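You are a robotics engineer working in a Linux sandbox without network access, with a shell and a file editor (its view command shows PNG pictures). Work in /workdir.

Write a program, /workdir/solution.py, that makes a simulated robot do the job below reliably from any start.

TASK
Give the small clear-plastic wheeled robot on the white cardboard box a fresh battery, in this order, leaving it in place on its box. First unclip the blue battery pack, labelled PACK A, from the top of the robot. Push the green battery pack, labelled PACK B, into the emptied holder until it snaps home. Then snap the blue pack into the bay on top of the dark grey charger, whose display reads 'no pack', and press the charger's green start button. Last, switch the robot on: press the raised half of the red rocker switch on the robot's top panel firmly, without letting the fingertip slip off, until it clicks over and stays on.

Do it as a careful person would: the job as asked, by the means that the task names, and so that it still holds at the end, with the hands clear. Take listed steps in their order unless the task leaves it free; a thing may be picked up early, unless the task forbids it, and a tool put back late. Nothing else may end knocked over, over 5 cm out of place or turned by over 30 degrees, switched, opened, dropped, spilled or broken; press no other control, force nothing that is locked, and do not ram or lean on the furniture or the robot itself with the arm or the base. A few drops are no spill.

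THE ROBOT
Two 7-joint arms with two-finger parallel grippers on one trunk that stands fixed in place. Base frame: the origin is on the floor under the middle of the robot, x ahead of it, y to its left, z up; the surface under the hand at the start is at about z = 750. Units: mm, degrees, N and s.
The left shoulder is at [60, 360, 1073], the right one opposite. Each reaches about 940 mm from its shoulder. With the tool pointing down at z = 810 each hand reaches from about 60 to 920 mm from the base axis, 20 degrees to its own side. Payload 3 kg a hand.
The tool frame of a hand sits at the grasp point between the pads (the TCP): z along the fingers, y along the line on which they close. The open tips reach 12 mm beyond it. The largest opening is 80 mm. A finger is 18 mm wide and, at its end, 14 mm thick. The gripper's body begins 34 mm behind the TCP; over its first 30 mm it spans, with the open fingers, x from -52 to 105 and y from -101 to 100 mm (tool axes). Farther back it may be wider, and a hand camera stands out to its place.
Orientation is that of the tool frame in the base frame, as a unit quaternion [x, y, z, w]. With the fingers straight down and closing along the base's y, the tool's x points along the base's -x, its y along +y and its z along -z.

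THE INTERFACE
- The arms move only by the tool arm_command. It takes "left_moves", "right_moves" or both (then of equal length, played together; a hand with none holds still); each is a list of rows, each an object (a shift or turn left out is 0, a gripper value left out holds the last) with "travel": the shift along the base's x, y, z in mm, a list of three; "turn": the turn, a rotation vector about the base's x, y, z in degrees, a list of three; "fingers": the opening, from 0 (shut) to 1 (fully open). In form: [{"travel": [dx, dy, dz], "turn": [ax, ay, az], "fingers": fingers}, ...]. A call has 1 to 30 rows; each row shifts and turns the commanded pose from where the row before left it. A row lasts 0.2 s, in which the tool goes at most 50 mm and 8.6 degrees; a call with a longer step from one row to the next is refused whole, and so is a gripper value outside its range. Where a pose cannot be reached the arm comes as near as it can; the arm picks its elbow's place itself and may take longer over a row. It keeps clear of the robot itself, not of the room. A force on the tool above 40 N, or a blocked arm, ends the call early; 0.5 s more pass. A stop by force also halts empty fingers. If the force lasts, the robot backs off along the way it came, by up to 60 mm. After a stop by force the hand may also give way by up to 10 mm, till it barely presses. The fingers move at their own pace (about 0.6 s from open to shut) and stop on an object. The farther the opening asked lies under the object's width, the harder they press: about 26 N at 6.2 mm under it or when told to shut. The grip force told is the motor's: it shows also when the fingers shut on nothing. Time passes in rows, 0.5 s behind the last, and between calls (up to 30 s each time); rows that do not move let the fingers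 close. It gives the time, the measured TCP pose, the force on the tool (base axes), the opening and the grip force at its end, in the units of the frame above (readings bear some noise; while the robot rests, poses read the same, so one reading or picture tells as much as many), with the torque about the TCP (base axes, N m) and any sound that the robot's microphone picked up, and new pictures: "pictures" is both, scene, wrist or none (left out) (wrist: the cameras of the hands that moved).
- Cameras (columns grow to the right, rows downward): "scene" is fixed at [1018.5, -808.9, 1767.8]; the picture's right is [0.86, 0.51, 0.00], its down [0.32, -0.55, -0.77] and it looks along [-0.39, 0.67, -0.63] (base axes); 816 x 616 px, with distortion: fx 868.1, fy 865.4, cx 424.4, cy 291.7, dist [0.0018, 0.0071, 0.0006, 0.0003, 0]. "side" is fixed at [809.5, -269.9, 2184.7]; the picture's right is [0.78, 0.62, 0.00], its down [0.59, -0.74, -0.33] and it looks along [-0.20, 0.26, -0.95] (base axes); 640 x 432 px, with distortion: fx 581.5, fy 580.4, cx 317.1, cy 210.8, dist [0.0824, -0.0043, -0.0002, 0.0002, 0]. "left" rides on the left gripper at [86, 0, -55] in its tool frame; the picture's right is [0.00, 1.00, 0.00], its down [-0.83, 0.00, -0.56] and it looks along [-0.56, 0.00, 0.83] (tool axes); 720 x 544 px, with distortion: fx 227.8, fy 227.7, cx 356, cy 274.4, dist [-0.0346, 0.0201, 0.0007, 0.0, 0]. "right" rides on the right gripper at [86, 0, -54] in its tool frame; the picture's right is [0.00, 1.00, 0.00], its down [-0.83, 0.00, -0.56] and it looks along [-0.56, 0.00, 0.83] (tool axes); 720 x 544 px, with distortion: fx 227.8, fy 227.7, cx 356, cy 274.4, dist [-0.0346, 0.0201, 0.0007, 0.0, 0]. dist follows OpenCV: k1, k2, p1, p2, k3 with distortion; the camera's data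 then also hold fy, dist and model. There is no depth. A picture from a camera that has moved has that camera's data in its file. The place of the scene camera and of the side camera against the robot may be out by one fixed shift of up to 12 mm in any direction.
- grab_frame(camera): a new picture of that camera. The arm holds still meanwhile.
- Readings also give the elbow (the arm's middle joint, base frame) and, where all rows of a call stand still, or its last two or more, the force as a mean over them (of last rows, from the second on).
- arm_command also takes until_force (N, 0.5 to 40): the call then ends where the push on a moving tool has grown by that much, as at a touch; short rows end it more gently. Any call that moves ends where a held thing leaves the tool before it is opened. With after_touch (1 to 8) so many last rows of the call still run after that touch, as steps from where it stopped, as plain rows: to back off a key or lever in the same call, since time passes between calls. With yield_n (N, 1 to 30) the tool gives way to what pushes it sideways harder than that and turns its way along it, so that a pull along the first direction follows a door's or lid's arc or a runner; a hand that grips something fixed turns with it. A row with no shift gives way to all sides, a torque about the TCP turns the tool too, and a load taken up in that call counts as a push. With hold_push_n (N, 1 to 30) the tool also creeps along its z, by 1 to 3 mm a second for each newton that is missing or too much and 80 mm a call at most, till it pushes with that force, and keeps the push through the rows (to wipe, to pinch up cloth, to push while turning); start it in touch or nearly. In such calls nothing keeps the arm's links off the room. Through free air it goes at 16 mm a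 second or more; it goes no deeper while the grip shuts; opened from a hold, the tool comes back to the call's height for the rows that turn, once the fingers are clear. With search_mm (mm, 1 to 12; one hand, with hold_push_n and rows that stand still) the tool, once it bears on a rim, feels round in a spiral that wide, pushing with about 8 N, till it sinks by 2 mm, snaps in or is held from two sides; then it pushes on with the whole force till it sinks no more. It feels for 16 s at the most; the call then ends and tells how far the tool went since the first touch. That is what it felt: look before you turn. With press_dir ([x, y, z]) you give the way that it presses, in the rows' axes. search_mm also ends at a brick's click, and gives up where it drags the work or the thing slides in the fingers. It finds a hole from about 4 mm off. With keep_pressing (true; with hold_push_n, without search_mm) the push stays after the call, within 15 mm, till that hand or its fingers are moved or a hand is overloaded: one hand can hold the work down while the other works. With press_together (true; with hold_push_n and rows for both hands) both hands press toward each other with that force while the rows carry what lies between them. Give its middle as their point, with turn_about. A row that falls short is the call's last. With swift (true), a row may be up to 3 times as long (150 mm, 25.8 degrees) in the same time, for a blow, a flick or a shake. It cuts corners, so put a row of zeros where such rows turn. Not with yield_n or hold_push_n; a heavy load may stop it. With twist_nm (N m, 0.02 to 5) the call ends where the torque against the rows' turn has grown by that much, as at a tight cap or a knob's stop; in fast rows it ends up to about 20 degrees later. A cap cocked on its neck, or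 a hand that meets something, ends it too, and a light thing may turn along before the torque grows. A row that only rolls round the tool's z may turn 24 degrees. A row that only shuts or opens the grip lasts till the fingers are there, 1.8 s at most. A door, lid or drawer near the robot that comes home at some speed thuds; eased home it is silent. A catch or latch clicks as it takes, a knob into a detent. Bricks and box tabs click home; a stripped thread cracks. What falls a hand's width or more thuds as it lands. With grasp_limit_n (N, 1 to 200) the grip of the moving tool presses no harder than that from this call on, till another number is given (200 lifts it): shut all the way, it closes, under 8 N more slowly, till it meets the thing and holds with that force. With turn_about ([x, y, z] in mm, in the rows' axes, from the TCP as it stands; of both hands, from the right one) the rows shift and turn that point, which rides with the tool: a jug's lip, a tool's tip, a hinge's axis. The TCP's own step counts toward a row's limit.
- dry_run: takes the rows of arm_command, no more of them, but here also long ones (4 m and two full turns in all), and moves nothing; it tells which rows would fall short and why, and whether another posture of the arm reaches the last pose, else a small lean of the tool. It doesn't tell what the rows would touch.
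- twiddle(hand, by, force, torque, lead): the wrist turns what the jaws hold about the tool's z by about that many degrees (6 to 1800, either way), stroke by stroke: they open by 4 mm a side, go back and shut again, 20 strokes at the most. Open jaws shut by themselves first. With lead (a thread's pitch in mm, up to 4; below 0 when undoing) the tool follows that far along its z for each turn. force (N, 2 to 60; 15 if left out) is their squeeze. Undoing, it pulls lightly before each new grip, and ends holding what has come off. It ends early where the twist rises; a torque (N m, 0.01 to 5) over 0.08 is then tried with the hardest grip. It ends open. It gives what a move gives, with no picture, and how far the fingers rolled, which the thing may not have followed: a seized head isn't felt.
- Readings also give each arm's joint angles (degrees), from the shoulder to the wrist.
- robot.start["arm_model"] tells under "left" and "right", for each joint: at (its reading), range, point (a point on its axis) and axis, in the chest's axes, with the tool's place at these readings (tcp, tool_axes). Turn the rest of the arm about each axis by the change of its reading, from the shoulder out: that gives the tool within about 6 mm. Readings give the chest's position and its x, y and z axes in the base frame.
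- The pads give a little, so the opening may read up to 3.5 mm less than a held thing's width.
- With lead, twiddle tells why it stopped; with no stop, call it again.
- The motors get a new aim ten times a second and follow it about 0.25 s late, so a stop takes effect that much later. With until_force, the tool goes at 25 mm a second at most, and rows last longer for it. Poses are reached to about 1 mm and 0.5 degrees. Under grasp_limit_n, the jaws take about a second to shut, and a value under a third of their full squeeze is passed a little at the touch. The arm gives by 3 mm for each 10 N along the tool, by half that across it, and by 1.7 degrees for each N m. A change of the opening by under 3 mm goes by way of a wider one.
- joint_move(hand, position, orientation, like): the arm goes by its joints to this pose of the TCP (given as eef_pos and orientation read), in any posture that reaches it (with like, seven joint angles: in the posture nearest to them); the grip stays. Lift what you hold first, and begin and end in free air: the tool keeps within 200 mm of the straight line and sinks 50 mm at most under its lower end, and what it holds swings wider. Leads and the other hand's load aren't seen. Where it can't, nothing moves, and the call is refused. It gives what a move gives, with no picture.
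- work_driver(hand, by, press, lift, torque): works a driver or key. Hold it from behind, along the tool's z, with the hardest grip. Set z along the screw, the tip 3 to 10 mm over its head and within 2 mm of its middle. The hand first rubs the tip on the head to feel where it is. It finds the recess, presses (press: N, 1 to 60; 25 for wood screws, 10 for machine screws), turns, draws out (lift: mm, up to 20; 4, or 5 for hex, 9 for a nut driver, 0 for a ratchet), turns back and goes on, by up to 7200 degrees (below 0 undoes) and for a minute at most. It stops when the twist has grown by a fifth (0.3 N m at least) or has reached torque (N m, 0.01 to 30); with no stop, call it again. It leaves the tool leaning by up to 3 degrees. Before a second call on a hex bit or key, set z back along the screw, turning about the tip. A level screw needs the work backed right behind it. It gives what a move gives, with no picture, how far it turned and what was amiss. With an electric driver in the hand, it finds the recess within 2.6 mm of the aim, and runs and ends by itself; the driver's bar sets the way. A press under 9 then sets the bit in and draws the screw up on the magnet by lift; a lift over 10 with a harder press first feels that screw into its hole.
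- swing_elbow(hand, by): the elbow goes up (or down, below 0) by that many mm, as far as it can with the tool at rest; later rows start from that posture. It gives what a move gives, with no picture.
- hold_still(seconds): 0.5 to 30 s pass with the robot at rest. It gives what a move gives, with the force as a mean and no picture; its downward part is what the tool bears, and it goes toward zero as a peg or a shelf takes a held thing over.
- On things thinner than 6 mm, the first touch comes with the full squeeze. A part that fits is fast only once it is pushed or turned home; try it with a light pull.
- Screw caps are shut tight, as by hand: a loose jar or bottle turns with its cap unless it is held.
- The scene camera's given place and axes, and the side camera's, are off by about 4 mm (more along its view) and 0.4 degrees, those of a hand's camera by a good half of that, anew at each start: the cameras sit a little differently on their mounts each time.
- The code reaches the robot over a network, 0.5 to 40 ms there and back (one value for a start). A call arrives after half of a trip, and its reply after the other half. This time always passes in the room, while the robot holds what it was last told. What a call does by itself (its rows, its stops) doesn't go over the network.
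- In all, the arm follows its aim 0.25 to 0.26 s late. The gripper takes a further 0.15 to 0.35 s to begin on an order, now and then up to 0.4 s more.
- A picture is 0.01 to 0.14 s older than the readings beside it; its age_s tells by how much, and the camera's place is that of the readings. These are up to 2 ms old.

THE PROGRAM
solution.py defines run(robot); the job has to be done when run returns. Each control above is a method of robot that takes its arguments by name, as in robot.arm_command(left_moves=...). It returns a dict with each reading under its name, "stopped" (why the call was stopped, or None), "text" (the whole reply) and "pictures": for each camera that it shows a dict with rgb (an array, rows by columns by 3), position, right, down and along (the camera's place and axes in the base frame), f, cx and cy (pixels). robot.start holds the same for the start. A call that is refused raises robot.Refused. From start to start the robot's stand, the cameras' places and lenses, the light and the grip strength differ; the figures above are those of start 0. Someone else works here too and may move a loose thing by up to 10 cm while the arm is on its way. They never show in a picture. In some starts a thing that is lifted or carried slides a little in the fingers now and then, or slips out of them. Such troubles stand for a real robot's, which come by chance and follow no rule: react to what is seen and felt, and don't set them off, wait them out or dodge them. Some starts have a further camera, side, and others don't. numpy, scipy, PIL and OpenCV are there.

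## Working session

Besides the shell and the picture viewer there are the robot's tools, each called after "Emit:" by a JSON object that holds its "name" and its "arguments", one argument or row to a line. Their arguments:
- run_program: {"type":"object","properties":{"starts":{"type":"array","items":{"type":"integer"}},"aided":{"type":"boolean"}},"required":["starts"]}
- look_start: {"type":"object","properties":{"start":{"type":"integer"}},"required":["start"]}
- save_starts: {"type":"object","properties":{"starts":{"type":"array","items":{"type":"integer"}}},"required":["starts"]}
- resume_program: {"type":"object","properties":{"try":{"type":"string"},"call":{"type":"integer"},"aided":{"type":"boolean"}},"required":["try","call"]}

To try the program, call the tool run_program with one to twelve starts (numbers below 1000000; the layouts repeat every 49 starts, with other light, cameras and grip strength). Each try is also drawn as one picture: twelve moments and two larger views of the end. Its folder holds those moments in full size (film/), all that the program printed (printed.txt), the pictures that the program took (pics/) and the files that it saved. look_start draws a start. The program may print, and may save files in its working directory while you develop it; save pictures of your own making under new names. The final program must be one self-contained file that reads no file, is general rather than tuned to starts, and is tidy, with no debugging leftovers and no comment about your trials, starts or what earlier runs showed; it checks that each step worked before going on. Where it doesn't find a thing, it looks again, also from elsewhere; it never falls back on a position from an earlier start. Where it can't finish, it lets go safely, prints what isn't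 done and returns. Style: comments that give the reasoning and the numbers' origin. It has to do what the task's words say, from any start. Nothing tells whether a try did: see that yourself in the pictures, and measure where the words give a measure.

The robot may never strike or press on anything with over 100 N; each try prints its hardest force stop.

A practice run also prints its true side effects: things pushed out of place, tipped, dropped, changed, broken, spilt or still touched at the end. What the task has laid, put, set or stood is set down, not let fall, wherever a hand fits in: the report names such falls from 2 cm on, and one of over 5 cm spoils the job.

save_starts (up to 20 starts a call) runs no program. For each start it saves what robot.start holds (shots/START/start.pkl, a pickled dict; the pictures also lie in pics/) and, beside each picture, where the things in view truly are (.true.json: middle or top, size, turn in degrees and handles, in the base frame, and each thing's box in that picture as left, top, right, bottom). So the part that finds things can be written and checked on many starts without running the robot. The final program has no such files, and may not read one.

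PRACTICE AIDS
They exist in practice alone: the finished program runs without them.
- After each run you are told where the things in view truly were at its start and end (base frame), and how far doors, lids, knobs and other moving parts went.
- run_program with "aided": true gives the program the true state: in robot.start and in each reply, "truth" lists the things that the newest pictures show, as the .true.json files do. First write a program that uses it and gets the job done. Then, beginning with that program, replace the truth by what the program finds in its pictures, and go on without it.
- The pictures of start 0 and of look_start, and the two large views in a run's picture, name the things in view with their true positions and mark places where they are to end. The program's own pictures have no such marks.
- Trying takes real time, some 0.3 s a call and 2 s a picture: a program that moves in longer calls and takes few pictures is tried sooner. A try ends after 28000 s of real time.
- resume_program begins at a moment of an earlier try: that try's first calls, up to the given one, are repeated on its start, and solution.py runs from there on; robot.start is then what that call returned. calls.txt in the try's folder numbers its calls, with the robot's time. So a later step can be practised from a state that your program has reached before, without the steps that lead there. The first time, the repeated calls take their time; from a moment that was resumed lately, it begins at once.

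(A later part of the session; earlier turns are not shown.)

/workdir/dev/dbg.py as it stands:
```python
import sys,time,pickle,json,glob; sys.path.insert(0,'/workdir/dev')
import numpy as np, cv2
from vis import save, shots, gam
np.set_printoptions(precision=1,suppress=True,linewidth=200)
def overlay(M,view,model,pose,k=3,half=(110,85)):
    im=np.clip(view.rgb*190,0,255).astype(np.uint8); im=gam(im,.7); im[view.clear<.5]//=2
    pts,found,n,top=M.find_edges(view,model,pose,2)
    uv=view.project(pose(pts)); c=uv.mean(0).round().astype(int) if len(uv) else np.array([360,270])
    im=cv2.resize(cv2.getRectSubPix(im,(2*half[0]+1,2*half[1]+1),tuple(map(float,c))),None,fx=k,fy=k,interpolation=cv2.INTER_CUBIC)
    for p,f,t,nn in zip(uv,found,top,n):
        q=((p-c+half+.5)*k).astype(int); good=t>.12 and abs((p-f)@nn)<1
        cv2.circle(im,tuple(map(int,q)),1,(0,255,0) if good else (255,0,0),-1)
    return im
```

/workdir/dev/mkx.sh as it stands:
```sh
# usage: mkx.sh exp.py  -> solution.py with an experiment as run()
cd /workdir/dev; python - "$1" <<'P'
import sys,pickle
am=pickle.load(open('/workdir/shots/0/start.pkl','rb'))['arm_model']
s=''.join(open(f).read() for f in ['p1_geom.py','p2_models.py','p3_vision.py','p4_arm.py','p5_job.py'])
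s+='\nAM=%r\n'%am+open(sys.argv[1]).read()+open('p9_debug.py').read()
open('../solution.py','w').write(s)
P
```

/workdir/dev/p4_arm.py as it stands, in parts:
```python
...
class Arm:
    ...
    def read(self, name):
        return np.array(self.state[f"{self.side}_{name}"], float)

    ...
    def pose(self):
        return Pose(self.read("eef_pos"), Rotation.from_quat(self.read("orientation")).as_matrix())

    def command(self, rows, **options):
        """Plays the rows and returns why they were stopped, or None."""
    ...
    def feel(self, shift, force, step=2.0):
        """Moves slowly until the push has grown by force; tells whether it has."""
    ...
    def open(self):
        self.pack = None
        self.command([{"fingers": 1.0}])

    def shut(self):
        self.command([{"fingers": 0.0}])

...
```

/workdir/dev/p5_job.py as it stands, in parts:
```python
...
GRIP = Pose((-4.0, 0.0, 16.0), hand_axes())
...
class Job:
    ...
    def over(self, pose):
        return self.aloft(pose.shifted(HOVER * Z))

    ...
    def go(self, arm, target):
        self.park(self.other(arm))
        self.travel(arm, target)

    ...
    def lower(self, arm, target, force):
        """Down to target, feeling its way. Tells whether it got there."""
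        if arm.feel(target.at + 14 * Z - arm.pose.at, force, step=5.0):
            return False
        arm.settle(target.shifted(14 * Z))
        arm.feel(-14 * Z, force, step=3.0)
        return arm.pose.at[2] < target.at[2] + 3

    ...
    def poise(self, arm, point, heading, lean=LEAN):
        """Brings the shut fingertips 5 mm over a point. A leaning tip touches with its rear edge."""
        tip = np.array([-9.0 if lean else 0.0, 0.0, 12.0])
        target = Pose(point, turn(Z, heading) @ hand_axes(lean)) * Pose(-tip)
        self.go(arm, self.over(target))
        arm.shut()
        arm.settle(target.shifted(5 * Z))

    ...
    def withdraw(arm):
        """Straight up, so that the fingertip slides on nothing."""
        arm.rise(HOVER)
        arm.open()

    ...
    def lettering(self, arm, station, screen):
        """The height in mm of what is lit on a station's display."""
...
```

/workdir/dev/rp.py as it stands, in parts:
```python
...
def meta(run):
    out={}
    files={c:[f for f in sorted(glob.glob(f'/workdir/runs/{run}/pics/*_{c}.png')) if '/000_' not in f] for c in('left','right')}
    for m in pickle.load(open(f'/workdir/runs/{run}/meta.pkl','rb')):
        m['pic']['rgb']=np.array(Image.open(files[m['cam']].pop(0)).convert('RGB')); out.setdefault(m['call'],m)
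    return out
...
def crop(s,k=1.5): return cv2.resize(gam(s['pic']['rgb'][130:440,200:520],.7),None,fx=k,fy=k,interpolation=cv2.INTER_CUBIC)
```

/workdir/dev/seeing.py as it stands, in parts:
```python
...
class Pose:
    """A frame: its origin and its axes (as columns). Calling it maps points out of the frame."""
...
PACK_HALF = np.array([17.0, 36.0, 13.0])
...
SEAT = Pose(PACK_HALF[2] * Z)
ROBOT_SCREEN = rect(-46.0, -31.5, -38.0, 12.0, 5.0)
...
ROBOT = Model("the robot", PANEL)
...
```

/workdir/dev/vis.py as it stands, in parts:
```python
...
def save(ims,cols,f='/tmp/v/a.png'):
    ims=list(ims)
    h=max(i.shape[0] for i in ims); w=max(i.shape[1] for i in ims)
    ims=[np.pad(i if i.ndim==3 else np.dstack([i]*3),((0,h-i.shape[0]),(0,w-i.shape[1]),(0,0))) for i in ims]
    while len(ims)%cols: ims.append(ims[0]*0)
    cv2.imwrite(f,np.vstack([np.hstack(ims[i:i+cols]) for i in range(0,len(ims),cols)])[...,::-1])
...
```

Emit:
{"name": "run_program", "arguments": {
  "starts": [1003,20457,31338,47001,512345,777777,900013,65432]
}}

```text
start 1003: the program ran to its end; ended at 294 s after 173 calls; force stops 0; side effects: none; picture: runs/023_start1003/film.png
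truly, at the start (base frame, mm): wheeled chassis middle [831.0, 338.0, 857.0], turned -90.0 degrees; pack charger middle [613.0, -150.0, 774.0], turned -90.0 degrees; charger start button middle [583.0, -189.0, 785.0], slid to -0.0 (shut 0.0, open 2.0); chassis power switch middle [808.0, 366.0, 924.0], turned to -12.0 degrees (shut -12.0, open 12.0)
truly, at the end (base frame, mm): wheeled chassis middle [832.0, 337.0, 857.0], turned -90.0 degrees; pack charger middle [611.0, -152.0, 774.0], turned -90.0 degrees; charger start button middle [581.0, -191.0, 785.0], slid to -0.0 (shut 0.0, open 2.0); chassis power switch middle [809.0, 366.0, 924.0], turned to 12.0 degrees (shut -12.0, open 12.0); orange ball middle [575.0, 330.0, 785.0], turned -90.0 degrees; soldering iron middle [652.0, -480.0, 791.0], turned 0.0 degrees; blue spare wheel middle [560.0, 465.0, 758.0], turned -90.0 degrees; board on its block middle [560.0, -340.0, 757.0], turned -90.0 degrees; parts dish middle [575.0, 330.0, 767.0], turned -90.0 degrees; soldering switch middle [580.0, -648.0, 829.0], turned to -12.0 degrees (shut -12.0, open 12.0); white spare wheel middle [585.0, 540.0, 758.0], turned -90.0 degrees; roller button middle [805.0, 346.0, 922.0], slid to -0.0 (shut 0.0, open 2.0); pack charger plug middle [740.0, -310.0, 835.0], turned -90.0 degrees; motor lead middle [541.0, -243.0, 751.0], turned -65.0 degrees; wheel brush middle [570.0, 225.0, 767.0], turned -10.0 degrees; kick button middle [805.0, 326.0, 922.0], slid to -0.0 (shut 0.0, open 2.0)
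truly, parts that move: charger start button slides from 0 (shut) to 2 (open) mm: -0 at the start, -0 to 1.8 on the way, -0 at the end; chassis power switch turns from -12 (shut) to 12 (open) degrees: -12 at the start, -12 to 12 on the way, 12 at the end; soldering switch turns from -12 (shut) to 12 (open) degrees: -12 at the start, -12 to -12 on the way, -12 at the end; heat dial turns from 0 (shut) to 270 (open) degrees: 135 at the start, 135 to 135 on the way, 135 at the end; speed dial turns from 0 (shut) to 270 (open) degrees: 0 at the start, 0 to 0 on the way, 0 at the end; roller button slides from 0 (shut) to 2 (open) mm: -0 at the start, -0 to -0 on the way, -0 at the end; zero button slides from 0 (shut) to 2 (open) mm: -0 at the start, -0 to -0 on the way, -0 at the end; dribbler roller turns from 0 (shut) to 360 (open) degrees: -0 at the start, -0 to -0 on the way, -0 at the end
Trouble: the robot is not to be seen.
Done: pack B is in the robot, pack A is charging and the robot is on.

start 20457: the program ran to its end; ended at 275 s after 621 calls; force stops 0; side effects: none; picture: runs/023_start20457/film.png
truly, at the start (base frame, mm): wheeled chassis middle [831.0, 288.0, 857.0], turned -90.0 degrees; pack charger middle [612.0, -200.0, 774.0], turned -90.0 degrees; charger start button middle [583.0, -239.0, 785.0], slid to -0.0 (shut 0.0, open 2.0); chassis power switch middle [808.0, 316.0, 924.0], turned to -12.0 degrees (shut -12.0, open 12.0); roller button middle [804.0, 296.0, 922.0], slid to -0.0 (shut 0.0, open 2.0); kick button middle [804.0, 276.0, 922.0], slid to -0.0 (shut 0.0, open 2.0); speed dial middle [807.0, 250.0, 928.0], turned to 0.0 degrees (shut 0.0, open 270.0); zero button middle [836.0, 312.0, 922.0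], slid to -0.0 (shut 0.0, open 2.0); wooden gear middle [758.0, 331.0, 837.0], turned to 0.0 degrees (shut 0.0, open 360.0); battery pack middle [874.0, 282.0, 930.0], turned -90.0 degrees; orange ball middle [575.0, 280.0, 785.0], turned -90.0 degrees; dribbler roller middle [760.0, 279.0, 828.0], turned to -0.0 degrees (shut 0.0, open 360.0)
truly, at the end (base frame, mm): wheeled chassis middle [831.0, 288.0, 857.0], turned -90.0 degrees; pack charger middle [612.0, -200.0, 774.0], turned -90.0 degrees; charger start button middle [583.0, -239.0, 785.0], slid to -0.0 (shut 0.0, open 2.0); chassis power switch middle [808.0, 316.0, 924.0], turned to -12.0 degrees (shut -12.0, open 12.0); spare battery pack middle [468.0, -300.0, 763.0], turned -111.0 degrees; board on its block middle [560.0, -390.0, 757.0], turned -90.0 degrees; blue spare wheel middle [560.0, 415.0, 758.0], turned -90.0 degrees; orange ball middle [575.0, 280.0, 785.0], turned -90.0 degrees; soldering iron middle [651.0, -530.0, 791.0], turned 0.0 degrees; white spare wheel middle [585.0, 490.0, 758.0], turned -90.0 degrees; motor lead middle [541.0, -293.0, 751.0], turned -65.0 degrees; pack charger plug middle [740.0, -360.0, 835.0], turned -90.0 degrees; parts dish middle [575.0, 280.0, 767.0], turned -90.0 degrees; soldering switch middle [580.0, -698.0, 829.0], turned to -12.0 degrees (shut -12.0, open 12.0); roller button middle [804.0, 296.0, 922.0], slid to -0.0 (shut 0.0, open 2.0); pack charger cord middle [678.0, -405.0, 756.0]
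truly, parts that move: charger start button slides from 0 (shut) to 2 (open) mm: -0 at the start, -0 to -0 on the way, -0 at the end; chassis power switch turns from -12 (shut) to 12 (open) degrees: -12 at the start, -12 to -12 on the way, -12 at the end; roller button slides from 0 (shut) to 2 (open) mm: -0 at the start, -0 to -0 on the way, -0 at the end; kick button slides from 0 (shut) to 2 (open) mm: -0 at the start, -0 to -0 on the way, -0 at the end; speed dial turns from 0 (shut) to 270 (open) degrees: 0 at the start, 0 to 0 on the way, 0 at the end; zero button slides from 0 (shut) to 2 (open) mm: -0 at the start, -0 to -0 on the way, -0 at the end; wooden gear turns from 0 (shut) to 360 (open) degrees: 0 at the start, 0 to 0 on the way, -0 at the end; dribbler roller turns from 0 (shut) to 360 (open) degrees: -0 at the start, -0 to -0 on the way, 0 at the end
Trouble: the robot is not to be seen.
Trouble: the left hand has fallen short.
Trouble: the left hand has fallen short.
Trouble: there is no free place for pack B.
Trouble: there is no free place for pack B.
Trouble: there is no free place for pack B.
Trouble: there is no free place for pack B.
Trouble: there is no free place for pack B.
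Trouble: there is no free place for pack B.
Trouble: there is no free place for pack B.
Trouble: there is no free place for pack B.
Trouble: there is no free place for pack B.
Not done: snapping pack B into the robot; snapping pack A into the charger; starting the charger; switching the robot on; taking the hands clear.

start 31338: the program ran to its end; ended at 576 s after 314 calls; force stops 0; side effects: none; picture: runs/023_start31338/film.png
truly, at the start (base frame, mm): wheeled chassis middle [881.0, 288.0, 857.0], turned -90.0 degrees; pack charger middle [662.0, -200.0, 774.0], turned -90.0 degrees; charger start button middle [633.0, -239.0, 785.0], slid to -0.0 (shut 0.0, open 2.0); chassis power switch middle [858.0, 316.0, 924.0], turned to -12.0 degrees (shut -12.0, open 12.0)
truly, at the end (base frame, mm): wheeled chassis middle [882.0, 287.0, 857.0], turned -90.0 degrees; pack charger middle [662.0, -200.0, 774.0], turned -90.0 degrees; charger start button middle [633.0, -239.0, 785.0], slid to -0.0 (shut 0.0, open 2.0); chassis power switch middle [860.0, 316.0, 924.0], turned to -12.0 degrees (shut -12.0, open 12.0); blue spare wheel middle [610.0, 415.0, 758.0], turned -90.0 degrees; board on its block middle [610.0, -390.0, 757.0], turned -90.0 degrees; orange ball middle [625.0, 280.0, 785.0], turned -90.0 degrees; motor lead middle [591.0, -293.0, 751.0], turned -65.0 degrees; soldering iron middle [701.0, -530.0, 791.0], turned 0.0 degrees; white spare wheel middle [635.0, 490.0, 758.0], turned -90.0 degrees; parts dish middle [625.0, 280.0, 767.0], turned -90.0 degrees; pack charger plug middle [790.0, -360.0, 835.0], turned -90.0 degrees; soldering switch middle [630.0, -698.0, 829.0], turned to -12.0 degrees (shut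 -12.0, open 12.0)
truly, parts that move: charger start button slides from 0 (shut) to 2 (open) mm: -0 at the start, -0 to -0 on the way, -0 at the end; chassis power switch turns from -12 (shut) to 12 (open) degrees: -12 at the start, -12 to -12 on the way, -12 at the end; soldering switch turns from -12 (shut) to 12 (open) degrees: -12 at the start, -12 to -12 on the way, -12 at the end; speed dial turns from 0 (shut) to 270 (open) degrees: 0 at the start, 0 to 0 on the way, 0 at the end; kick button slides from 0 (shut) to 2 (open) mm: -0 at the start, -0 to -0 on the way, -0 at the end; roller button slides from 0 (shut) to 2 (open) mm: -0 at the start, -0 to -0 on the way, -0 at the end; zero button slides from 0 (shut) to 2 (open) mm: -0 at the start, -0 to -0 on the way, -0 at the end; dribbler roller turns from 0 (shut) to 360 (open) degrees: -0 at the start, -0 to -0 on the way, 0 at the end
Trouble: the robot is not to be seen.
Trouble: the robot is not to be seen.
Trouble: the robot is not to be seen.
Trouble: pack B has not snapped home in the robot.
Trouble: pack B has not snapped home in the robot.
Trouble: the robot is not to be seen.
Not done: snapping pack B into the robot; snapping pack A into the charger; starting the charger; switching the robot on; taking the hands clear.

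start 47001: the program ran to its end; ended at 942 s after 405 calls; force stops 0; side effects: none; picture: runs/023_start47001/film.png
truly, at the start (base frame, mm): wheeled chassis middle [781.0, 288.0, 857.0], turned -90.0 degrees; pack charger middle [562.0, -200.0, 774.0], turned -90.0 degrees; charger start button middle [533.0, -239.0, 785.0], slid to -0.0 (shut 0.0, open 2.0); chassis power switch middle [758.0, 316.0, 924.0], turned to -12.0 degrees (shut -12.0, open 12.0); speed dial middle [757.0, 250.0, 928.0], turned to 0.0 degrees (shut 0.0, open 270.0); kick button middle [754.0, 276.0, 922.0], slid to -0.0 (shut 0.0, open 2.0); roller button middle [754.0, 296.0, 922.0], slid to -0.0 (shut 0.0, open 2.0); zero button middle [786.0, 312.0, 922.0], slid to -0.0 (shut 0.0, open 2.0); pack charger plug middle [690.0, -360.0, 835.0], turned -90.0 degrees; orange ball middle [525.0, 280.0, 785.0], turned -90.0 degrees
truly, at the end (base frame, mm): wheeled chassis middle [781.0, 287.0, 857.0], turned -90.0 degrees; pack charger middle [562.0, -200.0, 774.0], turned -90.0 degrees; charger start button middle [533.0, -239.0, 785.0], slid to -0.0 (shut 0.0, open 2.0); chassis power switch middle [758.0, 316.0, 924.0], turned to -12.0 degrees (shut -12.0, open 12.0); board on its block middle [510.0, -390.0, 757.0], turned -90.0 degrees; blue spare wheel middle [510.0, 415.0, 758.0], turned -90.0 degrees; soldering iron middle [601.0, -530.0, 791.0], turned 0.0 degrees; pack charger plug middle [690.0, -360.0, 835.0], turned -90.0 degrees; orange ball middle [525.0, 280.0, 785.0], turned -90.0 degrees; white spare wheel middle [535.0, 490.0, 758.0], turned -90.0 degrees; roller button middle [754.0, 296.0, 922.0], slid to -0.0 (shut 0.0, open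 2.0); motor lead middle [491.0, -293.0, 751.0], turned -65.0 degrees; wooden gear middle [707.0, 331.0, 837.0], turned to 0.0 degrees (shut 0.0, open 360.0); parts dish middle [525.0, 280.0, 767.0], turned -90.0 degrees; speed dial middle [757.0, 250.0, 928.0], turned to 0.0 degrees (shut 0.0, open 270.0); zero button middle [786.0, 312.0, 922.0], slid to -0.0 (shut 0.0, open 2.0)
truly, parts that move: charger start button slides from 0 (shut) to 2 (open) mm: -0 at the start, -0 to -0 on the way, -0 at the end; chassis power switch turns from -12 (shut) to 12 (open) degrees: -12 at the start, -12 to -12 on the way, -12 at the end; speed dial turns from 0 (shut) to 270 (open) degrees: 0 at the start, 0 to 0 on the way, 0 at the end; kick button slides from 0 (shut) to 2 (open) mm: -0 at the start, -0 to -0 on the way, -0 at the end; roller button slides from 0 (shut) to 2 (open) mm: -0 at the start, -0 to -0 on the way, -0 at the end; zero button slides from 0 (shut) to 2 (open) mm: -0 at the start, -0 to -0 on the way, -0 at the end; soldering switch turns from -12 (shut) to 12 (open) degrees: -12 at the start, -12 to -12 on the way, -12 at the end; dribbler roller turns from 0 (shut) to 360 (open) degrees: -0 at the start, -0 to -0 on the way, -0 at the end
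Trouble: the robot is not to be seen.
Trouble: the robot is not to be seen.
Trouble: the robot is not to be seen.
Trouble: the robot is not to be seen.
Trouble: the robot is not to be seen.
Trouble: the robot is not to be seen.
Not done: snapping pack B into the robot; snapping pack A into the charger; starting the charger; switching the robot on; taking the hands clear.

start 512345: the program ran to its end; ended at 345 s after 212 calls; force stops 0; side effects: none; picture: runs/023_start512345/film.png
truly, at the start (base frame, mm): wheeled chassis middle [881.0, 238.0, 857.0], turned -90.0 degrees; pack charger middle [663.0, -250.0, 774.0], turned -90.0 degrees; charger start button middle [633.0, -289.0, 785.0], slid to -0.0 (shut 0.0, open 2.0); chassis power switch middle [858.0, 266.0, 924.0], turned to -12.0 degrees (shut -12.0, open 12.0); orange ball middle [625.0, 230.0, 785.0], turned -90.0 degrees; roller button middle [854.0, 246.0, 922.0], slid to -0.0 (shut 0.0, open 2.0)
truly, at the end (base frame, mm): wheeled chassis middle [883.0, 237.0, 857.0], turned -90.0 degrees; pack charger middle [662.0, -251.0, 774.0], turned -90.0 degrees; charger start button middle [633.0, -290.0, 785.0], slid to -0.0 (shut 0.0, open 2.0); chassis power switch middle [860.0, 265.0, 924.0], turned to 12.0 degrees (shut -12.0, open 12.0); board on its block middle [610.0, -440.0, 757.0], turned -90.0 degrees; blue spare wheel middle [610.0, 365.0, 758.0], turned -90.0 degrees; motor lead middle [591.0, -343.0, 751.0], turned -65.0 degrees; white spare wheel middle [635.0, 440.0, 758.0], turned -90.0 degrees; orange ball middle [625.0, 230.0, 785.0], turned -90.0 degrees; battery pack middle [686.0, -251.0, 800.0], turned -90.0 degrees; soldering iron middle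 [702.0, -580.0, 791.0], turned 0.0 degrees; pack charger plug middle [790.0, -410.0, 835.0], turned -90.0 degrees; parts dish middle [625.0, 230.0, 767.0], turned -90.0 degrees
truly, parts that move: charger start button slides from 0 (shut) to 2 (open) mm: -0 at the start, -0 to 2 on the way, -0 at the end; chassis power switch turns from -12 (shut) to 12 (open) degrees: -12 at the start, -12 to 12 on the way, 12 at the end; roller button slides from 0 (shut) to 2 (open) mm: -0 at the start, -0 to -0 on the way, -0 at the end; speed dial turns from 0 (shut) to 270 (open) degrees: 0 at the start, 0 to 0 on the way, 0 at the end; kick button slides from 0 (shut) to 2 (open) mm: -0 at the start, -0 to -0 on the way, -0 at the end; zero button slides from 0 (shut) to 2 (open) mm: -0 at the start, -0 to -0 on the way, -0 at the end; wooden gear turns from 0 (shut) to 360 (open) degrees: 0 at the start, 0 to 0 on the way, 0 at the end; dribbler roller turns from 0 (shut) to 360 (open) degrees: -0 at the start, -0 to -0 on the way, -0 at the end
Trouble: the charger's display does not show charging.
Trouble: the robot's display has stayed dark.
Trouble: the robot's display has stayed dark.
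Trouble: the robot's display has stayed dark.
Trouble: the robot's display has stayed dark.
Trouble: the robot's display has stayed dark.
Trouble: the robot's display has stayed dark.
Not done: switching the robot on; taking the hands clear.

start 777777: the program ran to its end; ended at 647 s after 308 calls; force stops 0; side effects: none; picture: runs/023_start777777/film.png
truly, at the start (base frame, mm): wheeled chassis middle [781.0, 288.0, 857.0], turned -90.0 degrees; pack charger middle [563.0, -200.0, 774.0], turned -90.0 degrees; charger start button middle [533.0, -239.0, 785.0], slid to -0.0 (shut 0.0, open 2.0); chassis power switch middle [758.0, 316.0, 924.0], turned to -12.0 degrees (shut -12.0, open 12.0); roller button middle [754.0, 296.0, 922.0], slid to -0.0 (shut 0.0, open 2.0); kick button middle [754.0, 276.0, 922.0], slid to -0.0 (shut 0.0, open 2.0); speed dial middle [757.0, 250.0, 928.0], turned to 0.0 degrees (shut 0.0, open 270.0)
truly, at the end (base frame, mm): wheeled chassis middle [781.0, 288.0, 857.0], turned -90.0 degrees; pack charger middle [563.0, -200.0, 774.0], turned -90.0 degrees; charger start button middle [533.0, -239.0, 785.0], slid to -0.0 (shut 0.0, open 2.0); chassis power switch middle [758.0, 316.0, 924.0], turned to -12.0 degrees (shut -12.0, open 12.0); blue spare wheel middle [510.0, 415.0, 758.0], turned -90.0 degrees; orange ball middle [525.0, 280.0, 785.0], turned -90.0 degrees; board on its block middle [510.0, -390.0, 757.0], turned -90.0 degrees; soldering iron middle [602.0, -530.0, 791.0], turned 0.0 degrees; pack charger plug middle [690.0, -360.0, 835.0], turned -90.0 degrees; white spare wheel middle [535.0, 490.0, 758.0], turned -90.0 degrees; roller button middle [754.0, 296.0, 922.0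], slid to -0.0 (shut 0.0, open 2.0); kick button middle [754.0, 276.0, 922.0], slid to -0.0 (shut 0.0, open 2.0); motor lead middle [491.0, -293.0, 751.0], turned -65.0 degrees; parts dish middle [525.0, 280.0, 767.0], turned -90.0 degrees; wooden gear middle [708.0, 331.0, 837.0], turned to -0.0 degrees (shut 0.0, open 360.0); speed dial middle [757.0, 250.0, 928.0], turned to 0.0 degrees (shut 0.0, open 270.0)
truly, parts that move: charger start button slides from 0 (shut) to 2 (open) mm: -0 at the start, -0 to -0 on the way, -0 at the end; chassis power switch turns from -12 (shut) to 12 (open) degrees: -12 at the start, -12 to -12 on the way, -12 at the end; roller button slides from 0 (shut) to 2 (open) mm: -0 at the start, -0 to -0 on the way, -0 at the end; kick button slides from 0 (shut) to 2 (open) mm: -0 at the start, -0 to -0 on the way, -0 at the end; speed dial turns from 0 (shut) to 270 (open) degrees: 0 at the start, 0 to 0 on the way, 0 at the end; soldering switch turns from -12 (shut) to 12 (open) degrees: -12 at the start, -12 to -12 on the way, -12 at the end; heat dial turns from 0 (shut) to 270 (open) degrees: 135 at the start, 135 to 135 on the way, 135 at the end; zero button slides from 0 (shut) to 2 (open) mm: -0 at the start, -0 to -0 on the way, -0 at the end
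Trouble: the robot is not to be seen.
Trouble: the robot is not to be seen.
Trouble: the robot is not to be seen.
Trouble: the robot is not to be seen.
Trouble: the robot is not to be seen.
Trouble: the robot is not to be seen.
Not done: snapping pack B into the robot; snapping pack A into the charger; starting the charger; switching the robot on; taking the hands clear.

start 900013: the program ran to its end; ended at 684 s after 348 calls; force stops 0; side effects: none; picture: runs/023_start900013/film.png
truly, at the start (base frame, mm): wheeled chassis middle [881.0, 238.0, 857.0], turned -90.0 degrees; pack charger middle [662.0, -250.0, 774.0], turned -90.0 degrees; charger start button middle [633.0, -289.0, 785.0], slid to -0.0 (shut 0.0, open 2.0); chassis power switch middle [858.0, 266.0, 924.0], turned to -12.0 degrees (shut -12.0, open 12.0); roller button middle [854.0, 246.0, 922.0], slid to -0.0 (shut 0.0, open 2.0); kick button middle [854.0, 226.0, 922.0], slid to -0.0 (shut 0.0, open 2.0); orange ball middle [625.0, 230.0, 785.0], turned -90.0 degrees; speed dial middle [857.0, 200.0, 928.0], turned to 0.0 degrees (shut 0.0, open 270.0); zero button middle [886.0, 262.0, 922.0], slid to -0.0 (shut 0.0, open 2.0); parts dish middle [625.0, 230.0, 767.0], turned -90.0 degrees; wooden gear middle [808.0, 281.0, 837.0], turned to 0.0 degrees (shut 0.0, open 360.0); wheel brush middle [620.0, 125.0, 767.0], turned -10.0 degrees
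truly, at the end (base frame, mm): wheeled chassis middle [881.0, 238.0, 857.0], turned -90.0 degrees; pack charger middle [662.0, -250.0, 774.0], turned -90.0 degrees; charger start button middle [633.0, -289.0, 785.0], slid to -0.0 (shut 0.0, open 2.0); chassis power switch middle [858.0, 266.0, 924.0], turned to -12.0 degrees (shut -12.0, open 12.0); board on its block middle [610.0, -440.0, 757.0], turned -90.0 degrees; blue spare wheel middle [610.0, 365.0, 758.0], turned -90.0 degrees; motor lead middle [591.0, -343.0, 751.0], turned -65.0 degrees; white spare wheel middle [635.0, 440.0, 758.0], turned -90.0 degrees; orange ball middle [625.0, 230.0, 785.0], turned -90.0 degrees; soldering iron middle [701.0, -580.0, 791.0], turned 0.0 degrees; pack charger plug middle [790.0, -410.0, 835.0], turned -90.0 degrees; spare battery pack middle [509.0, -166.0, 763.0], turned -90.0 degrees; parts dish middle [625.0, 230.0, 767.0], turned -90.0 degrees
truly, parts that move: charger start button slides from 0 (shut) to 2 (open) mm: -0 at the start, -0 to -0 on the way, -0 at the end; chassis power switch turns from -12 (shut) to 12 (open) degrees: -12 at the start, -12 to -12 on the way, -12 at the end; roller button slides from 0 (shut) to 2 (open) mm: -0 at the start, -0 to -0 on the way, -0 at the end; kick button slides from 0 (shut) to 2 (open) mm: -0 at the start, -0 to -0 on the way, -0 at the end; speed dial turns from 0 (shut) to 270 (open) degrees: 0 at the start, 0 to 0 on the way, 0 at the end; zero button slides from 0 (shut) to 2 (open) mm: -0 at the start, -0 to -0 on the way, -0 at the end; wooden gear turns from 0 (shut) to 360 (open) degrees: 0 at the start, 0 to 0 on the way, 0 at the end; dribbler roller turns from 0 (shut) to 360 (open) degrees: -0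 at the start, -0 to -0 on the way, -0 at the end
Trouble: the robot does not show clearly.
Trouble: the robot does not show clearly.
Trouble: the robot does not show clearly.
Trouble: the robot does not show clearly.
Trouble: the robot does not show clearly.
Trouble: the robot does not show clearly.
Not done: snapping pack B into the robot; snapping pack A into the charger; starting the charger; switching the robot on; taking the hands clear.

start 65432: the program ran to its end; ended at 198 s after 127 calls; force stops 0; side effects: none; picture: runs/023_start65432/film.png
truly, at the start (base frame, mm): wheeled chassis middle [881.0, 288.0, 857.0], turned -90.0 degrees; pack charger middle [662.0, -200.0, 774.0], turned -90.0 degrees; charger start button middle [633.0, -239.0, 785.0], slid to -0.0 (shut 0.0, open 2.0); chassis power switch middle [858.0, 316.0, 924.0], turned to -12.0 degrees (shut -12.0, open 12.0); speed dial middle [857.0, 250.0, 928.0], turned to 0.0 degrees (shut 0.0, open 270.0); kick button middle [854.0, 276.0, 922.0], slid to -0.0 (shut 0.0, open 2.0)
truly, at the end (base frame, mm): wheeled chassis middle [882.0, 287.0, 857.0], turned -90.0 degrees; pack charger middle [662.0, -200.0, 774.0], turned -90.0 degrees; charger start button middle [632.0, -239.0, 785.0], slid to -0.0 (shut 0.0, open 2.0); chassis power switch middle [858.0, 315.0, 924.0], turned to 12.0 degrees (shut -12.0, open 12.0); blue spare wheel middle [610.0, 415.0, 758.0], turned -90.0 degrees; board on its block middle [610.0, -390.0, 757.0], turned -90.0 degrees; orange ball middle [625.0, 280.0, 785.0], turned -90.0 degrees; motor lead middle [591.0, -293.0, 751.0], turned -65.0 degrees; white spare wheel middle [635.0, 490.0, 758.0], turned -90.0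 degrees; soldering iron middle [701.0, -530.0, 791.0], turned 0.0 degrees; parts dish middle [625.0, 280.0, 767.0], turned -90.0 degrees; pack charger plug middle [790.0, -360.0, 835.0], turned -90.0 degrees; soldering switch middle [630.0, -698.0, 829.0], turned to -12.0 degrees (shut -12.0, open 12.0)
truly, parts that move: charger start button slides from 0 (shut) to 2 (open) mm: -0 at the start, -0 to 2 on the way, -0 at the end; chassis power switch turns from -12 (shut) to 12 (open) degrees: -12 at the start, -12 to 12 on the way, 12 at the end; speed dial turns from 0 (shut) to 270 (open) degrees: 0 at the start, 0 to 0 on the way, 0 at the end; kick button slides from 0 (shut) to 2 (open) mm: -0 at the start, -0 to -0 on the way, -0 at the end; soldering switch turns from -12 (shut) to 12 (open) degrees: -12 at the start, -12 to -12 on the way, -12 at the end; roller button slides from 0 (shut) to 2 (open) mm: -0 at the start, -0 to -0 on the way, -0 at the end; zero button slides from 0 (shut) to 2 (open) mm: -0 at the start, -0 to -0 on the way, -0 at the end; dribbler roller turns from 0 (shut) to 360 (open) degrees: -0 at the start, -0 to -0 on the way, -0 at the end
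Done: pack B is in the robot, pack A is charging and the robot is on.
```

```bash
cd /workdir/runs; f(){ grep -v "\['pic'\]" $1/log.txt | sed -E 's/ r\[0.0, 0.0, / h/' | cut -c1-100; }; echo == 777777; f 023_start777777 | sed -n '12,32p'; echo == 512345;  f 023_start512345 | sed -n '12,60p'; echo == 900013; f 023_start900013 | sed -n '12,24p'
```

```text
== 777777
take left [-0.0, -0.0, 0.0] h-0.0] 72.00 26.00
held 0.95 [0.9, -0.1, -0.8] r[-0.1, 0.1, 0.1]
held 0.93 [0.6, -0.1, -0.5] r[-0.0, 0.7, 0.2]
approach the robot 0.22 [862.4, 409.9, 896.9] h165.0]
held 0.96 [0.8, -0.1, -0.9] r[-0.2, 0.4, 0.1]
survey the robot 1.00 [824.3, 281.2, 916.8] h-0.1]
held 0.94 [0.6, -0.1, -0.5] r[-0.3, 0.6, 0.1]
approach the robot 0.22 [862.7, 404.2, 911.2] h165.1]
held 0.96 [0.8, -0.1, -0.9] r[-0.3, 0.2, 0.2]
survey the robot 1.00 [824.1, 281.1, 916.8] h-0.4]
held 0.93 [0.7, -0.1, -0.6] r[-0.3, 0.4, 0.1]
approach the robot 0.22 [862.0, 406.4, 906.5] h165.1]
held 0.96 [0.8, -0.1, -0.9] r[-0.3, 0.1, 0.1]
survey the robot 0.55 [631.0, -244.3, 916.8] h89.2]
survey the robot 0.47 [570.4, -599.5, 916.8] r[-0.0, -0.0, -90.2]
held 0.92 [0.7, -0.1, -0.7] r[-0.3, -0.4, 0.0]
survey the robot 0.36 [737.6, 618.4, 916.8] h89.7]
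held 0.94 [0.1, -0.1, -0.3] r[-0.2, 0.3, 0.0]
survey the robot 0.27 [157.4, -94.9, 916.8] h101.0]
survey the robot 0.19 [669.5, -408.2, 916.8] h-75.6]
survey the robot 0.31 [277.9, 246.1, 916.8] h31.3]
== 512345
take left [-0.0, -0.0, -0.0] h-0.0] 72.00 26.00
held 0.95 [1.1, -0.1, 3.4] r[-0.1, 0.1, 0.1]
held 0.93 [0.7, -0.0, 3.6] r[0.1, 1.2, 0.3]
approach the robot 0.22 [961.2, 355.1, 906.7] h165.3]
held 0.93 [0.7, -0.1, 3.7] r[-0.2, 0.2, -0.0]
survey the robot 0.98 [923.4, 232.1, 917.2] h0.2]
held 0.91 [0.6, -0.1, 3.8] r[-0.3, 1.4, 0.0]
approach the robot 0.23 [963.4, 358.8, 905.1] h165.3]
held 0.90 [0.9, -0.1, 3.6] r[-0.1, 0.1, 0.1]
survey the robot 0.99 [923.5, 231.7, 917.2] h-0.0]
held 0.93 [1.0, -0.1, 3.7] r[-0.1, 0.7, -0.0]
approach the robot 0.22 [962.4, 359.0, 899.7] h165.1]
held 0.89 [1.0, -0.1, 3.7] r[-0.1, -0.1, 0.1]
survey the robot 0.97 [923.2, 231.7, 917.2] h0.0]
held 0.91 [0.8, -0.1, 3.9] r[-0.0, 1.0, -0.0]
approach the robot 0.88 [924.2, 232.3, 917.0] h0.1]
held 0.88 [0.6, -0.1, 4.0] r[0.2, 1.5, 0.4]
hover 0.87 [923.9, 232.0, 916.7] h-0.0]
  #75 t131.5 ['heard: snap']
in1 ['snap'] [0.3, -1.2, 0.6] r[0.4, -0.3, 0.3]
seated ['snap'] [0.4, -1.6, 0.7] h0.4] 0.81
approach pack A 0.98 [524.4, -19.3, 762.9] h0.4]
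take right [0.0, -0.0, 0.0] r[-0.0, -0.0, 0.0] 72.00 26.00
held 0.95 [0.2, -0.1, -0.6] r[-0.0, 0.0, -0.3]
held 0.95 [0.2, -0.1, -0.7] r[-0.0, 0.4, -0.4]
approach the charger 0.96 [686.6, -250.1, 787.3] h-0.0]
held 0.93 [-0.4, -0.2, -0.1] r[-0.2, 0.8, -0.4]
hover 0.98 [686.2, -250.1, 786.8] h-0.2]
  #108 t174.2 ['heard: snap']
in1 ['snap'] [0.7, -0.4, 0.2] r[0.0, -0.4, 0.1]
seated ['snap'] [0.2, -0.4, 0.7] h0.3] 0.88
approach the charger 0.89 [685.8, -250.5, 787.1] h0.4]
lettering 16.00
  #120 t191.6 ['heard: click']
approach the charger 0.89 [686.0, -250.5, 787.1] h0.4]
lettering 16.00
Trouble: the charger's display does not show charging.
approach the charger 0.90 [685.9, -250.5, 787.1] h0.4]
lettering 16.00
  #133 t211.7 ['heard: click']
approach the charger 0.89 [685.8, -250.6, 787.0] h0.4]
lettering 13.00
approach the robot 0.99 [924.6, 230.5, 916.9] h-0.3]
  #147 t238.9 ['heard: click']
approach the robot 0.97 [925.0, 230.6, 916.8] h-0.3]
lettering 0.00
Trouble: the robot's display has stayed dark.
approach the robot 0.96 [925.1, 230.6, 916.7] h-0.3]
approach the robot 0.97 [925.3, 230.4, 916.5] h-0.3]
== 900013
take left [0.0, -0.0, 0.0] r[-0.0, -0.0, 0.0] 72.00 26.00
held 0.96 [0.5, 0.0, 0.6] r[0.1, -0.3, 0.2]
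held 0.97 [0.4, -0.0, 0.8] r[0.2, -0.1, 0.3]
approach the robot 0.22 [963.5, 361.8, 891.2] h165.0]
held 0.94 [0.3, 0.0, 0.8] r[0.1, -0.3, 0.2]
survey the robot 0.98 [923.0, 231.1, 917.4] h-0.1]
held 0.94 [0.5, 0.0, 0.9] r[0.3, -0.1, 0.1]
approach the robot 0.23 [962.8, 358.6, 902.4] h165.1]
held 0.93 [0.5, 0.1, 0.9] r[0.4, -0.8, 0.2]
survey the robot 0.98 [922.4, 231.3, 917.4] h-0.1]
held 0.93 [0.5, -0.0, 1.0] r[0.2, -0.1, 0.2]
approach the robot 0.22 [963.0, 356.1, 907.0] h165.1]
held 0.94 [0.4, -0.1, 1.0] r[0.1, -0.5, 0.2]
```

```bash
cd /workdir/runs; f(){ grep -v "\['pic'\]" $1/log.txt | sed -E 's/ r\[0.0, 0.0, / h/' | cut -c1-100; }; echo == 31338; f 023_start31338 | grep -B6 -A3 "^in1" | head -42; echo == 20457; f 023_start20457 | sed -n '/not to be seen/,$p' | head -22
```

```text
== 31338
held 0.90 [1.1, 0.1, -0.0] r[0.7, 1.8, 0.5]
approach the robot 0.89 [924.4, 282.7, 917.0] h0.5]
held 0.91 [1.4, 0.0, -0.0] r[0.6, 1.1, 0.5]
hover 0.89 [923.9, 282.3, 916.9] h0.5]
  #207 t398.2 ['heard: snap']
  #208 t399.0 ['heard: pop']
in1 ['snap', 'pop'] [-1.5, -0.2, -0.1] r[0.0, -0.3, -0.2]
in2 ['snap', 'pop'] [-1.4, -0.5, -0.4] r[0.4, -1.0, -0.2]
seated ['snap', 'pop'] [-1.7, -0.8, -0.2] h0.1] 0.82
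Trouble: pack B has not snapped home in the robot.
--
held 0.95 [0.6, -0.1, 1.2] r[-0.3, -0.1, 0.2]
survey the robot 0.98 [924.7, 283.7, 916.9] h-0.1]
held 0.90 [0.3, -0.1, 1.5] r[-0.4, 1.2, 0.3]
approach the robot 0.81 [925.1, 282.0, 916.9] h0.4]
held 0.84 [0.1, -0.1, 1.6] r[-0.4, 1.5, 0.4]
hover 0.88 [924.4, 282.3, 916.6] h0.6]
in1 [] [-3.5, 1.6, 0.4] r[-0.4, -0.8, 0.2]
in2 [] [-1.5, 1.8, -0.3] r[0.0, -0.9, 0.3]
seated [] [-1.6, 1.8, 0.2] h-0.0] 0.82
Trouble: pack B has not snapped home in the robot.
== 20457
Trouble: the robot is not to be seen.
spot [564.0, -35.7, 763.1] r[0.5, 0.1, 0.0] 26.00
held 0.97 [-0.0, 0.0, -0.6] r[0.3, -0.2, 0.1]
approach pack B 0.96 [565.5, -34.4, 763.1] r[0.5, 0.1, -0.4]
take left [0.0, 0.0, -0.0] r[0.0, -0.0, -0.0] 72.00 26.00
held 0.97 [-1.0, -0.1, -0.3] r[-0.5, -0.1, -0.7]
held 0.93 [-1.4, -0.0, -0.0] r[-0.4, 0.9, -0.7]
approach the robot 0.23 [912.4, 402.5, 915.7] h165.1]
held 0.94 [-1.3, -0.1, -0.1] r[-0.7, -0.1, -0.7]
survey the robot 1.00 [873.3, 281.7, 916.7] h-0.2]
held 0.94 [-1.4, -0.0, 0.0] r[-0.2, 0.8, -0.7]
approach the robot 0.22 [913.1, 404.4, 914.4] h165.2]
held 0.95 [-1.4, -0.1, -0.1] r[-0.4, -0.0, -0.4]
survey the robot 0.61 [665.1, -246.9, 916.7] h89.5]
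Trouble: the left hand has fallen short.
spot [432.0, -307.9, 763.1] r[-0.5, 0.2, -40.0] 26.00
held 0.96 [-1.2, -0.1, -0.1] r[-0.4, -0.6, -0.7]
approach pack B 0.88 [432.4, -308.5, 763.1] r[-0.5, 0.2, -39.1]
take left [0.0, 0.0, -0.0] r[-0.0, 0.0, 0.0] 72.00 26.00
held 0.97 [1.1, 0.1, 0.7] r[0.1, -0.4, 0.3]
Trouble: the left hand has fallen short.
Trouble: there is no free place for pack B.
```

```bash
cd /workdir/runs; grep -h "^in[12]" 023_start1003/log.txt 023_start65432/log.txt; grep -B2 "^hover" 023_start31338/log.txt | grep pic; sed -n 203,212p 023_start31338/calls.txt | tr '\n' ';'; cd ../dev; cat > t17.py <<'E'
from rp import *
S=meta('023_start512345'); ks=[c for c in S if 105<c<156]; print(ks)
save([crop(S[c],1.2) for c in [k for k in ks if S[k]['cam']=='right'][-4:-2]+[k for k in ks if S[k]['cam']=='left'][:2]],4)
E
python t17.py
```

```text
in1 [] [-1.1, -0.2, 3.5] r[-0.2, -0.7, -0.4]
in2 ['snap'] [-0.7, -0.2, -1.0] r[0.1, -0.3, -0.4]
in1 ['snap'] [-0.3, -1.5, 0.5] r[0.1, -0.4, 0.3]
in1 ['snap'] [-1.3, -0.1, -0.5] r[-0.1, -0.2, 0.1]
in1 ['snap'] [0.2, 0.1, 0.0] r[-0.1, -0.8, 0.2]
  #202 t392.6 ['pic']
  #247 t454.2 ['pic']
203 393.6 s arm_command;204 394.3 s arm_command;205 395.0 s arm_command;206 395.7 s arm_command;207 398.2 s arm_command;208 399.0 s arm_command;209 401.5 s arm_command;210 402.6 s arm_command;211 404.1 s arm_command;212 404.8 s arm_command;[111, 113, 124, 125, 137, 140, 151, 152]
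```

View /tmp/v/a.png

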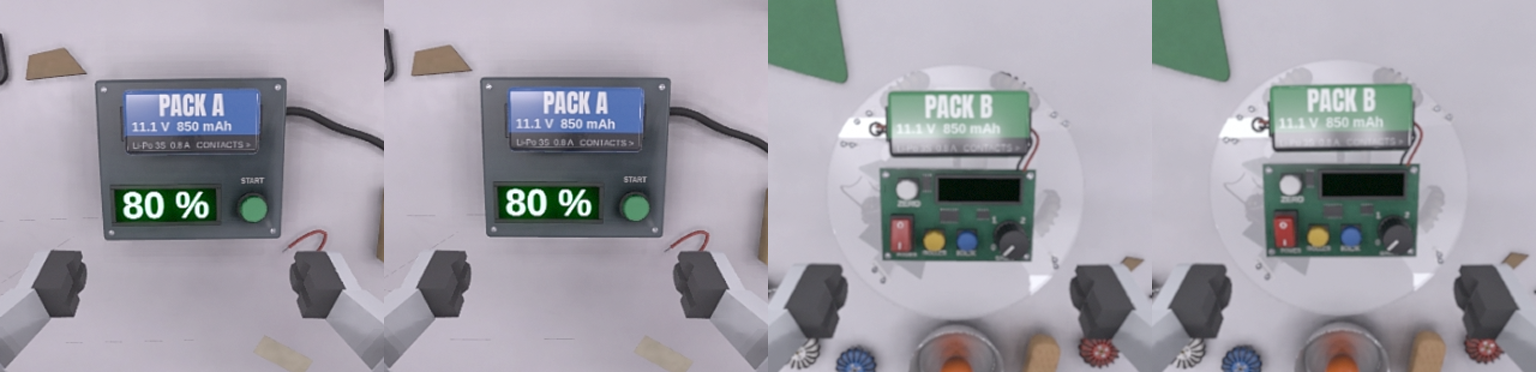

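```bash
cd /workdir; grep -n "heard" runs/023_start512345/log.txt | tr '\n' ' '; sed -n 70,82p runs/023_start512345/calls.txt | tr '\n' ';'; cat > dev/x1.py <<'E'
def run(robot):
    robot.start.setdefault("arm_model", AM)
    job = Job(robot); a = job.left
    job.park = lambda arm: None
    job.places = {ROBOT: Pose((925, 230.6, 916.8))}
    def tr():
        return [(t['name'][:5], t['centre'], t['yaw'], t['tilt']) for t in job.state['truth'] if t['name'] in ('wheeled chassis', 'spare battery pack')]
    print(job.lettering(a, ROBOT, ROBOT_SCREEN), tr())
    seat = job.places[ROBOT] * SEAT
    job.poise(a, seat((PACK_HALF + 4) * Z), seat.heading)
    a.feel(-28 * Z, force=20.0, step=1.5); job.withdraw(a)
    print(job.state["sounds"], job.lettering(a, ROBOT, ROBOT_SCREEN), tr())
    job.go(a, job.over(seat * GRIP)); job.lower(a, seat * GRIP, 5.0); a.shut()
    for i in range(8):
        a.command([{"travel": [0, 0, 1]}]); print(i, a.pose.at[2].round(1), a.read("ft_force"), job.state["sounds"])
E
sh dev/mkx.sh x1.py
```

```text
10:  #19 t41.6 ['heard: pop'] 45:  #75 t131.5 ['heard: snap'] 60:  #108 t174.2 ['heard: snap'] 67:  #120 t191.6 ['heard: click'] 75:  #133 t211.7 ['heard: click'] 81:  #147 t238.9 ['heard: click'] 70 125.9 s arm_command;71 126.6 s arm_command;72 127.5 s arm_command;73 128.3 s arm_command;74 129.0 s arm_command;75 131.5 s arm_command;76 132.2 s arm_command;77 134.0 s arm_command;78 135.5 s arm_command;79 136.2 s arm_command;80 136.3 s dry_run;81 140.2 s arm_command;82 143.9 s arm_command;
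```

Emit:
{"name": "resume_program", "arguments": {
  "try": "023_start512345",
  "call": 151,
  "aided": true
}}

```text
start 512345: the program ran to its end; ended at 279 s after 30 calls; force stops 0; side effects: pack b is still touched; picture: runs/024_start512345/film.png
truly, at the start (base frame, mm): wheeled chassis middle [881.0, 238.0, 857.0], turned -90.0 degrees; pack charger middle [663.0, -250.0, 774.0], turned -90.0 degrees; charger start button middle [633.0, -289.0, 785.0], slid to -0.0 (shut 0.0, open 2.0); chassis power switch middle [858.0, 266.0, 924.0], turned to -12.0 degrees (shut -12.0, open 12.0); orange ball middle [625.0, 230.0, 785.0], turned -90.0 degrees; roller button middle [854.0, 246.0, 922.0], slid to -0.0 (shut 0.0, open 2.0)
truly, at the end (base frame, mm): wheeled chassis middle [886.0, 237.0, 860.0], turned -90.0 degrees; pack charger middle [662.0, -250.0, 774.0], turned -90.0 degrees; charger start button middle [633.0, -290.0, 785.0], slid to -0.0 (shut 0.0, open 2.0); chassis power switch middle [860.0, 266.0, 925.0], turned to 12.0 degrees (shut -12.0, open 12.0); spare battery pack middle [925.0, 232.0, 935.0], turned -89.0 degrees; zero button middle [888.0, 262.0, 925.0], slid to -0.0 (shut 0.0, open 2.0); kick button middle [856.0, 225.0, 924.0], slid to -0.0 (shut 0.0, open 2.0); roller button middle [856.0, 245.0, 924.0], slid to -0.0 (shut 0.0, open 2.0); speed dial middle [859.0, 200.0, 930.0], turned to 0.0 degrees (shut 0.0, open 270.0); third spoked wheel middle [967.0, 284.0, 812.0], turned to 0.0 degrees (shut 0.0, open 360.0); fourth spoked wheel middle [968.0, 176.0, 812.0], turned to -0.0 degrees (shut 0.0, open 360.0); dribbler roller middle [816.0, 229.0, 828.0], turned to -0.0 degrees (shut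 0.0, open 360.0); wooden gear middle [813.0, 281.0, 838.0], turned to 0.0 degrees (shut 0.0, open 360.0); kicker plate middle [831.0, 230.0, 802.0], slid to -0.0 (shut 0.0, open 12.0); mailer box lid middle [861.0, 231.0, 782.0], turned to -0.0 degrees (shut 0.0, open 170.0); second spoked wheel middle [845.0, 143.0, 807.0], turned to -0.0 degrees (shut 0.0, open 360.0)
truly, parts that move: charger start button slides from 0 (shut) to 2 (open) mm: -0 at the start, -0 to 1.8 on the way, -0 at the end; chassis power switch turns from -12 (shut) to 12 (open) degrees: -12 at the start, -12 to 12 on the way, 12 at the end; roller button slides from 0 (shut) to 2 (open) mm: -0 at the start, -0 to -0 on the way, -0 at the end; speed dial turns from 0 (shut) to 270 (open) degrees: 0 at the start, 0 to 0 on the way, 0 at the end; kick button slides from 0 (shut) to 2 (open) mm: -0 at the start, -0 to -0 on the way, -0 at the end; zero button slides from 0 (shut) to 2 (open) mm: -0 at the start, -0 to -0 on the way, -0 at the end; wooden gear turns from 0 (shut) to 360 (open) degrees: 0 at the start, 0 to 0 on the way, 0 at the end; dribbler roller turns from 0 (shut) to 360 (open) degrees: -0 at the start, -0 to -0 on the way, -0 at the end
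8.0 [('wheel', [882.0, 237.0, 857.0], -90.0, 0), ('spare', [924.0, 231.0, 930.0], -89.0, 1)]
[] 7.5 [('wheel', [883.0, 237.0, 857.0], -90.0, 0), ('spare', [924.0, 232.0, 929.0], -89.0, 0)]
0 943.0 [0.  0.  0.9] []
1 942.9 [-2.2  0.6 -1.3] []
2 943.1 [-0.4  0.2 -4.7] []
3 943.2 [-1.7 -0.8 -8. ] []
4 945.5 [-1.3 -0.1 -7.7] []
5 946.6 [-1.3 -1.2 -8.4] []
6 946.9 [ 0.1 -0.9 -8.7] []
7 948.2 [-0.3  0.7 -8.3] []
```

```bash
cd /workdir/dev; cat > t17.py <<'E'
from rp import *
S=meta('023_start512345'); ks=list(S); print(ks[-12:])
im=np.array(Image.open(sorted(glob.glob('/workdir/runs/024_start512345/pics/*_left.png'))[1]).convert('RGB'))
print(sorted(glob.glob('/workdir/runs/024_start512345/pics/*'))[:12])
fl=np.array(Image.open('/workdir/runs/023_start512345/film.png').convert('RGB'))
save([crop(S[137],1.2),crop(S[ks[-1]],1.2),crop({'pic':{'rgb':im}},1.2),cv2.resize(fl[620:860,300:560],None,fx=1.5,fy=1.5)],4)
E
python t17.py; tail -3 ../runs/023_start512345/log.txt
```

```text
[140, 151, 152, 163, 164, 175, 176, 187, 188, 199, 200, 211]
['/workdir/runs/024_start512345/pics/182_left.json', '/workdir/runs/024_start512345/pics/182_left.png', '/workdir/runs/024_start512345/pics/183_left.json', '/workdir/runs/024_start512345/pics/183_left.png', '/workdir/runs/024_start512345/pics/195_left.json', '/workdir/runs/024_start512345/pics/195_left.png']
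lettering 0.00
Trouble: the robot's display has stayed dark.
Not done: switching the robot on; taking the hands clear.
```

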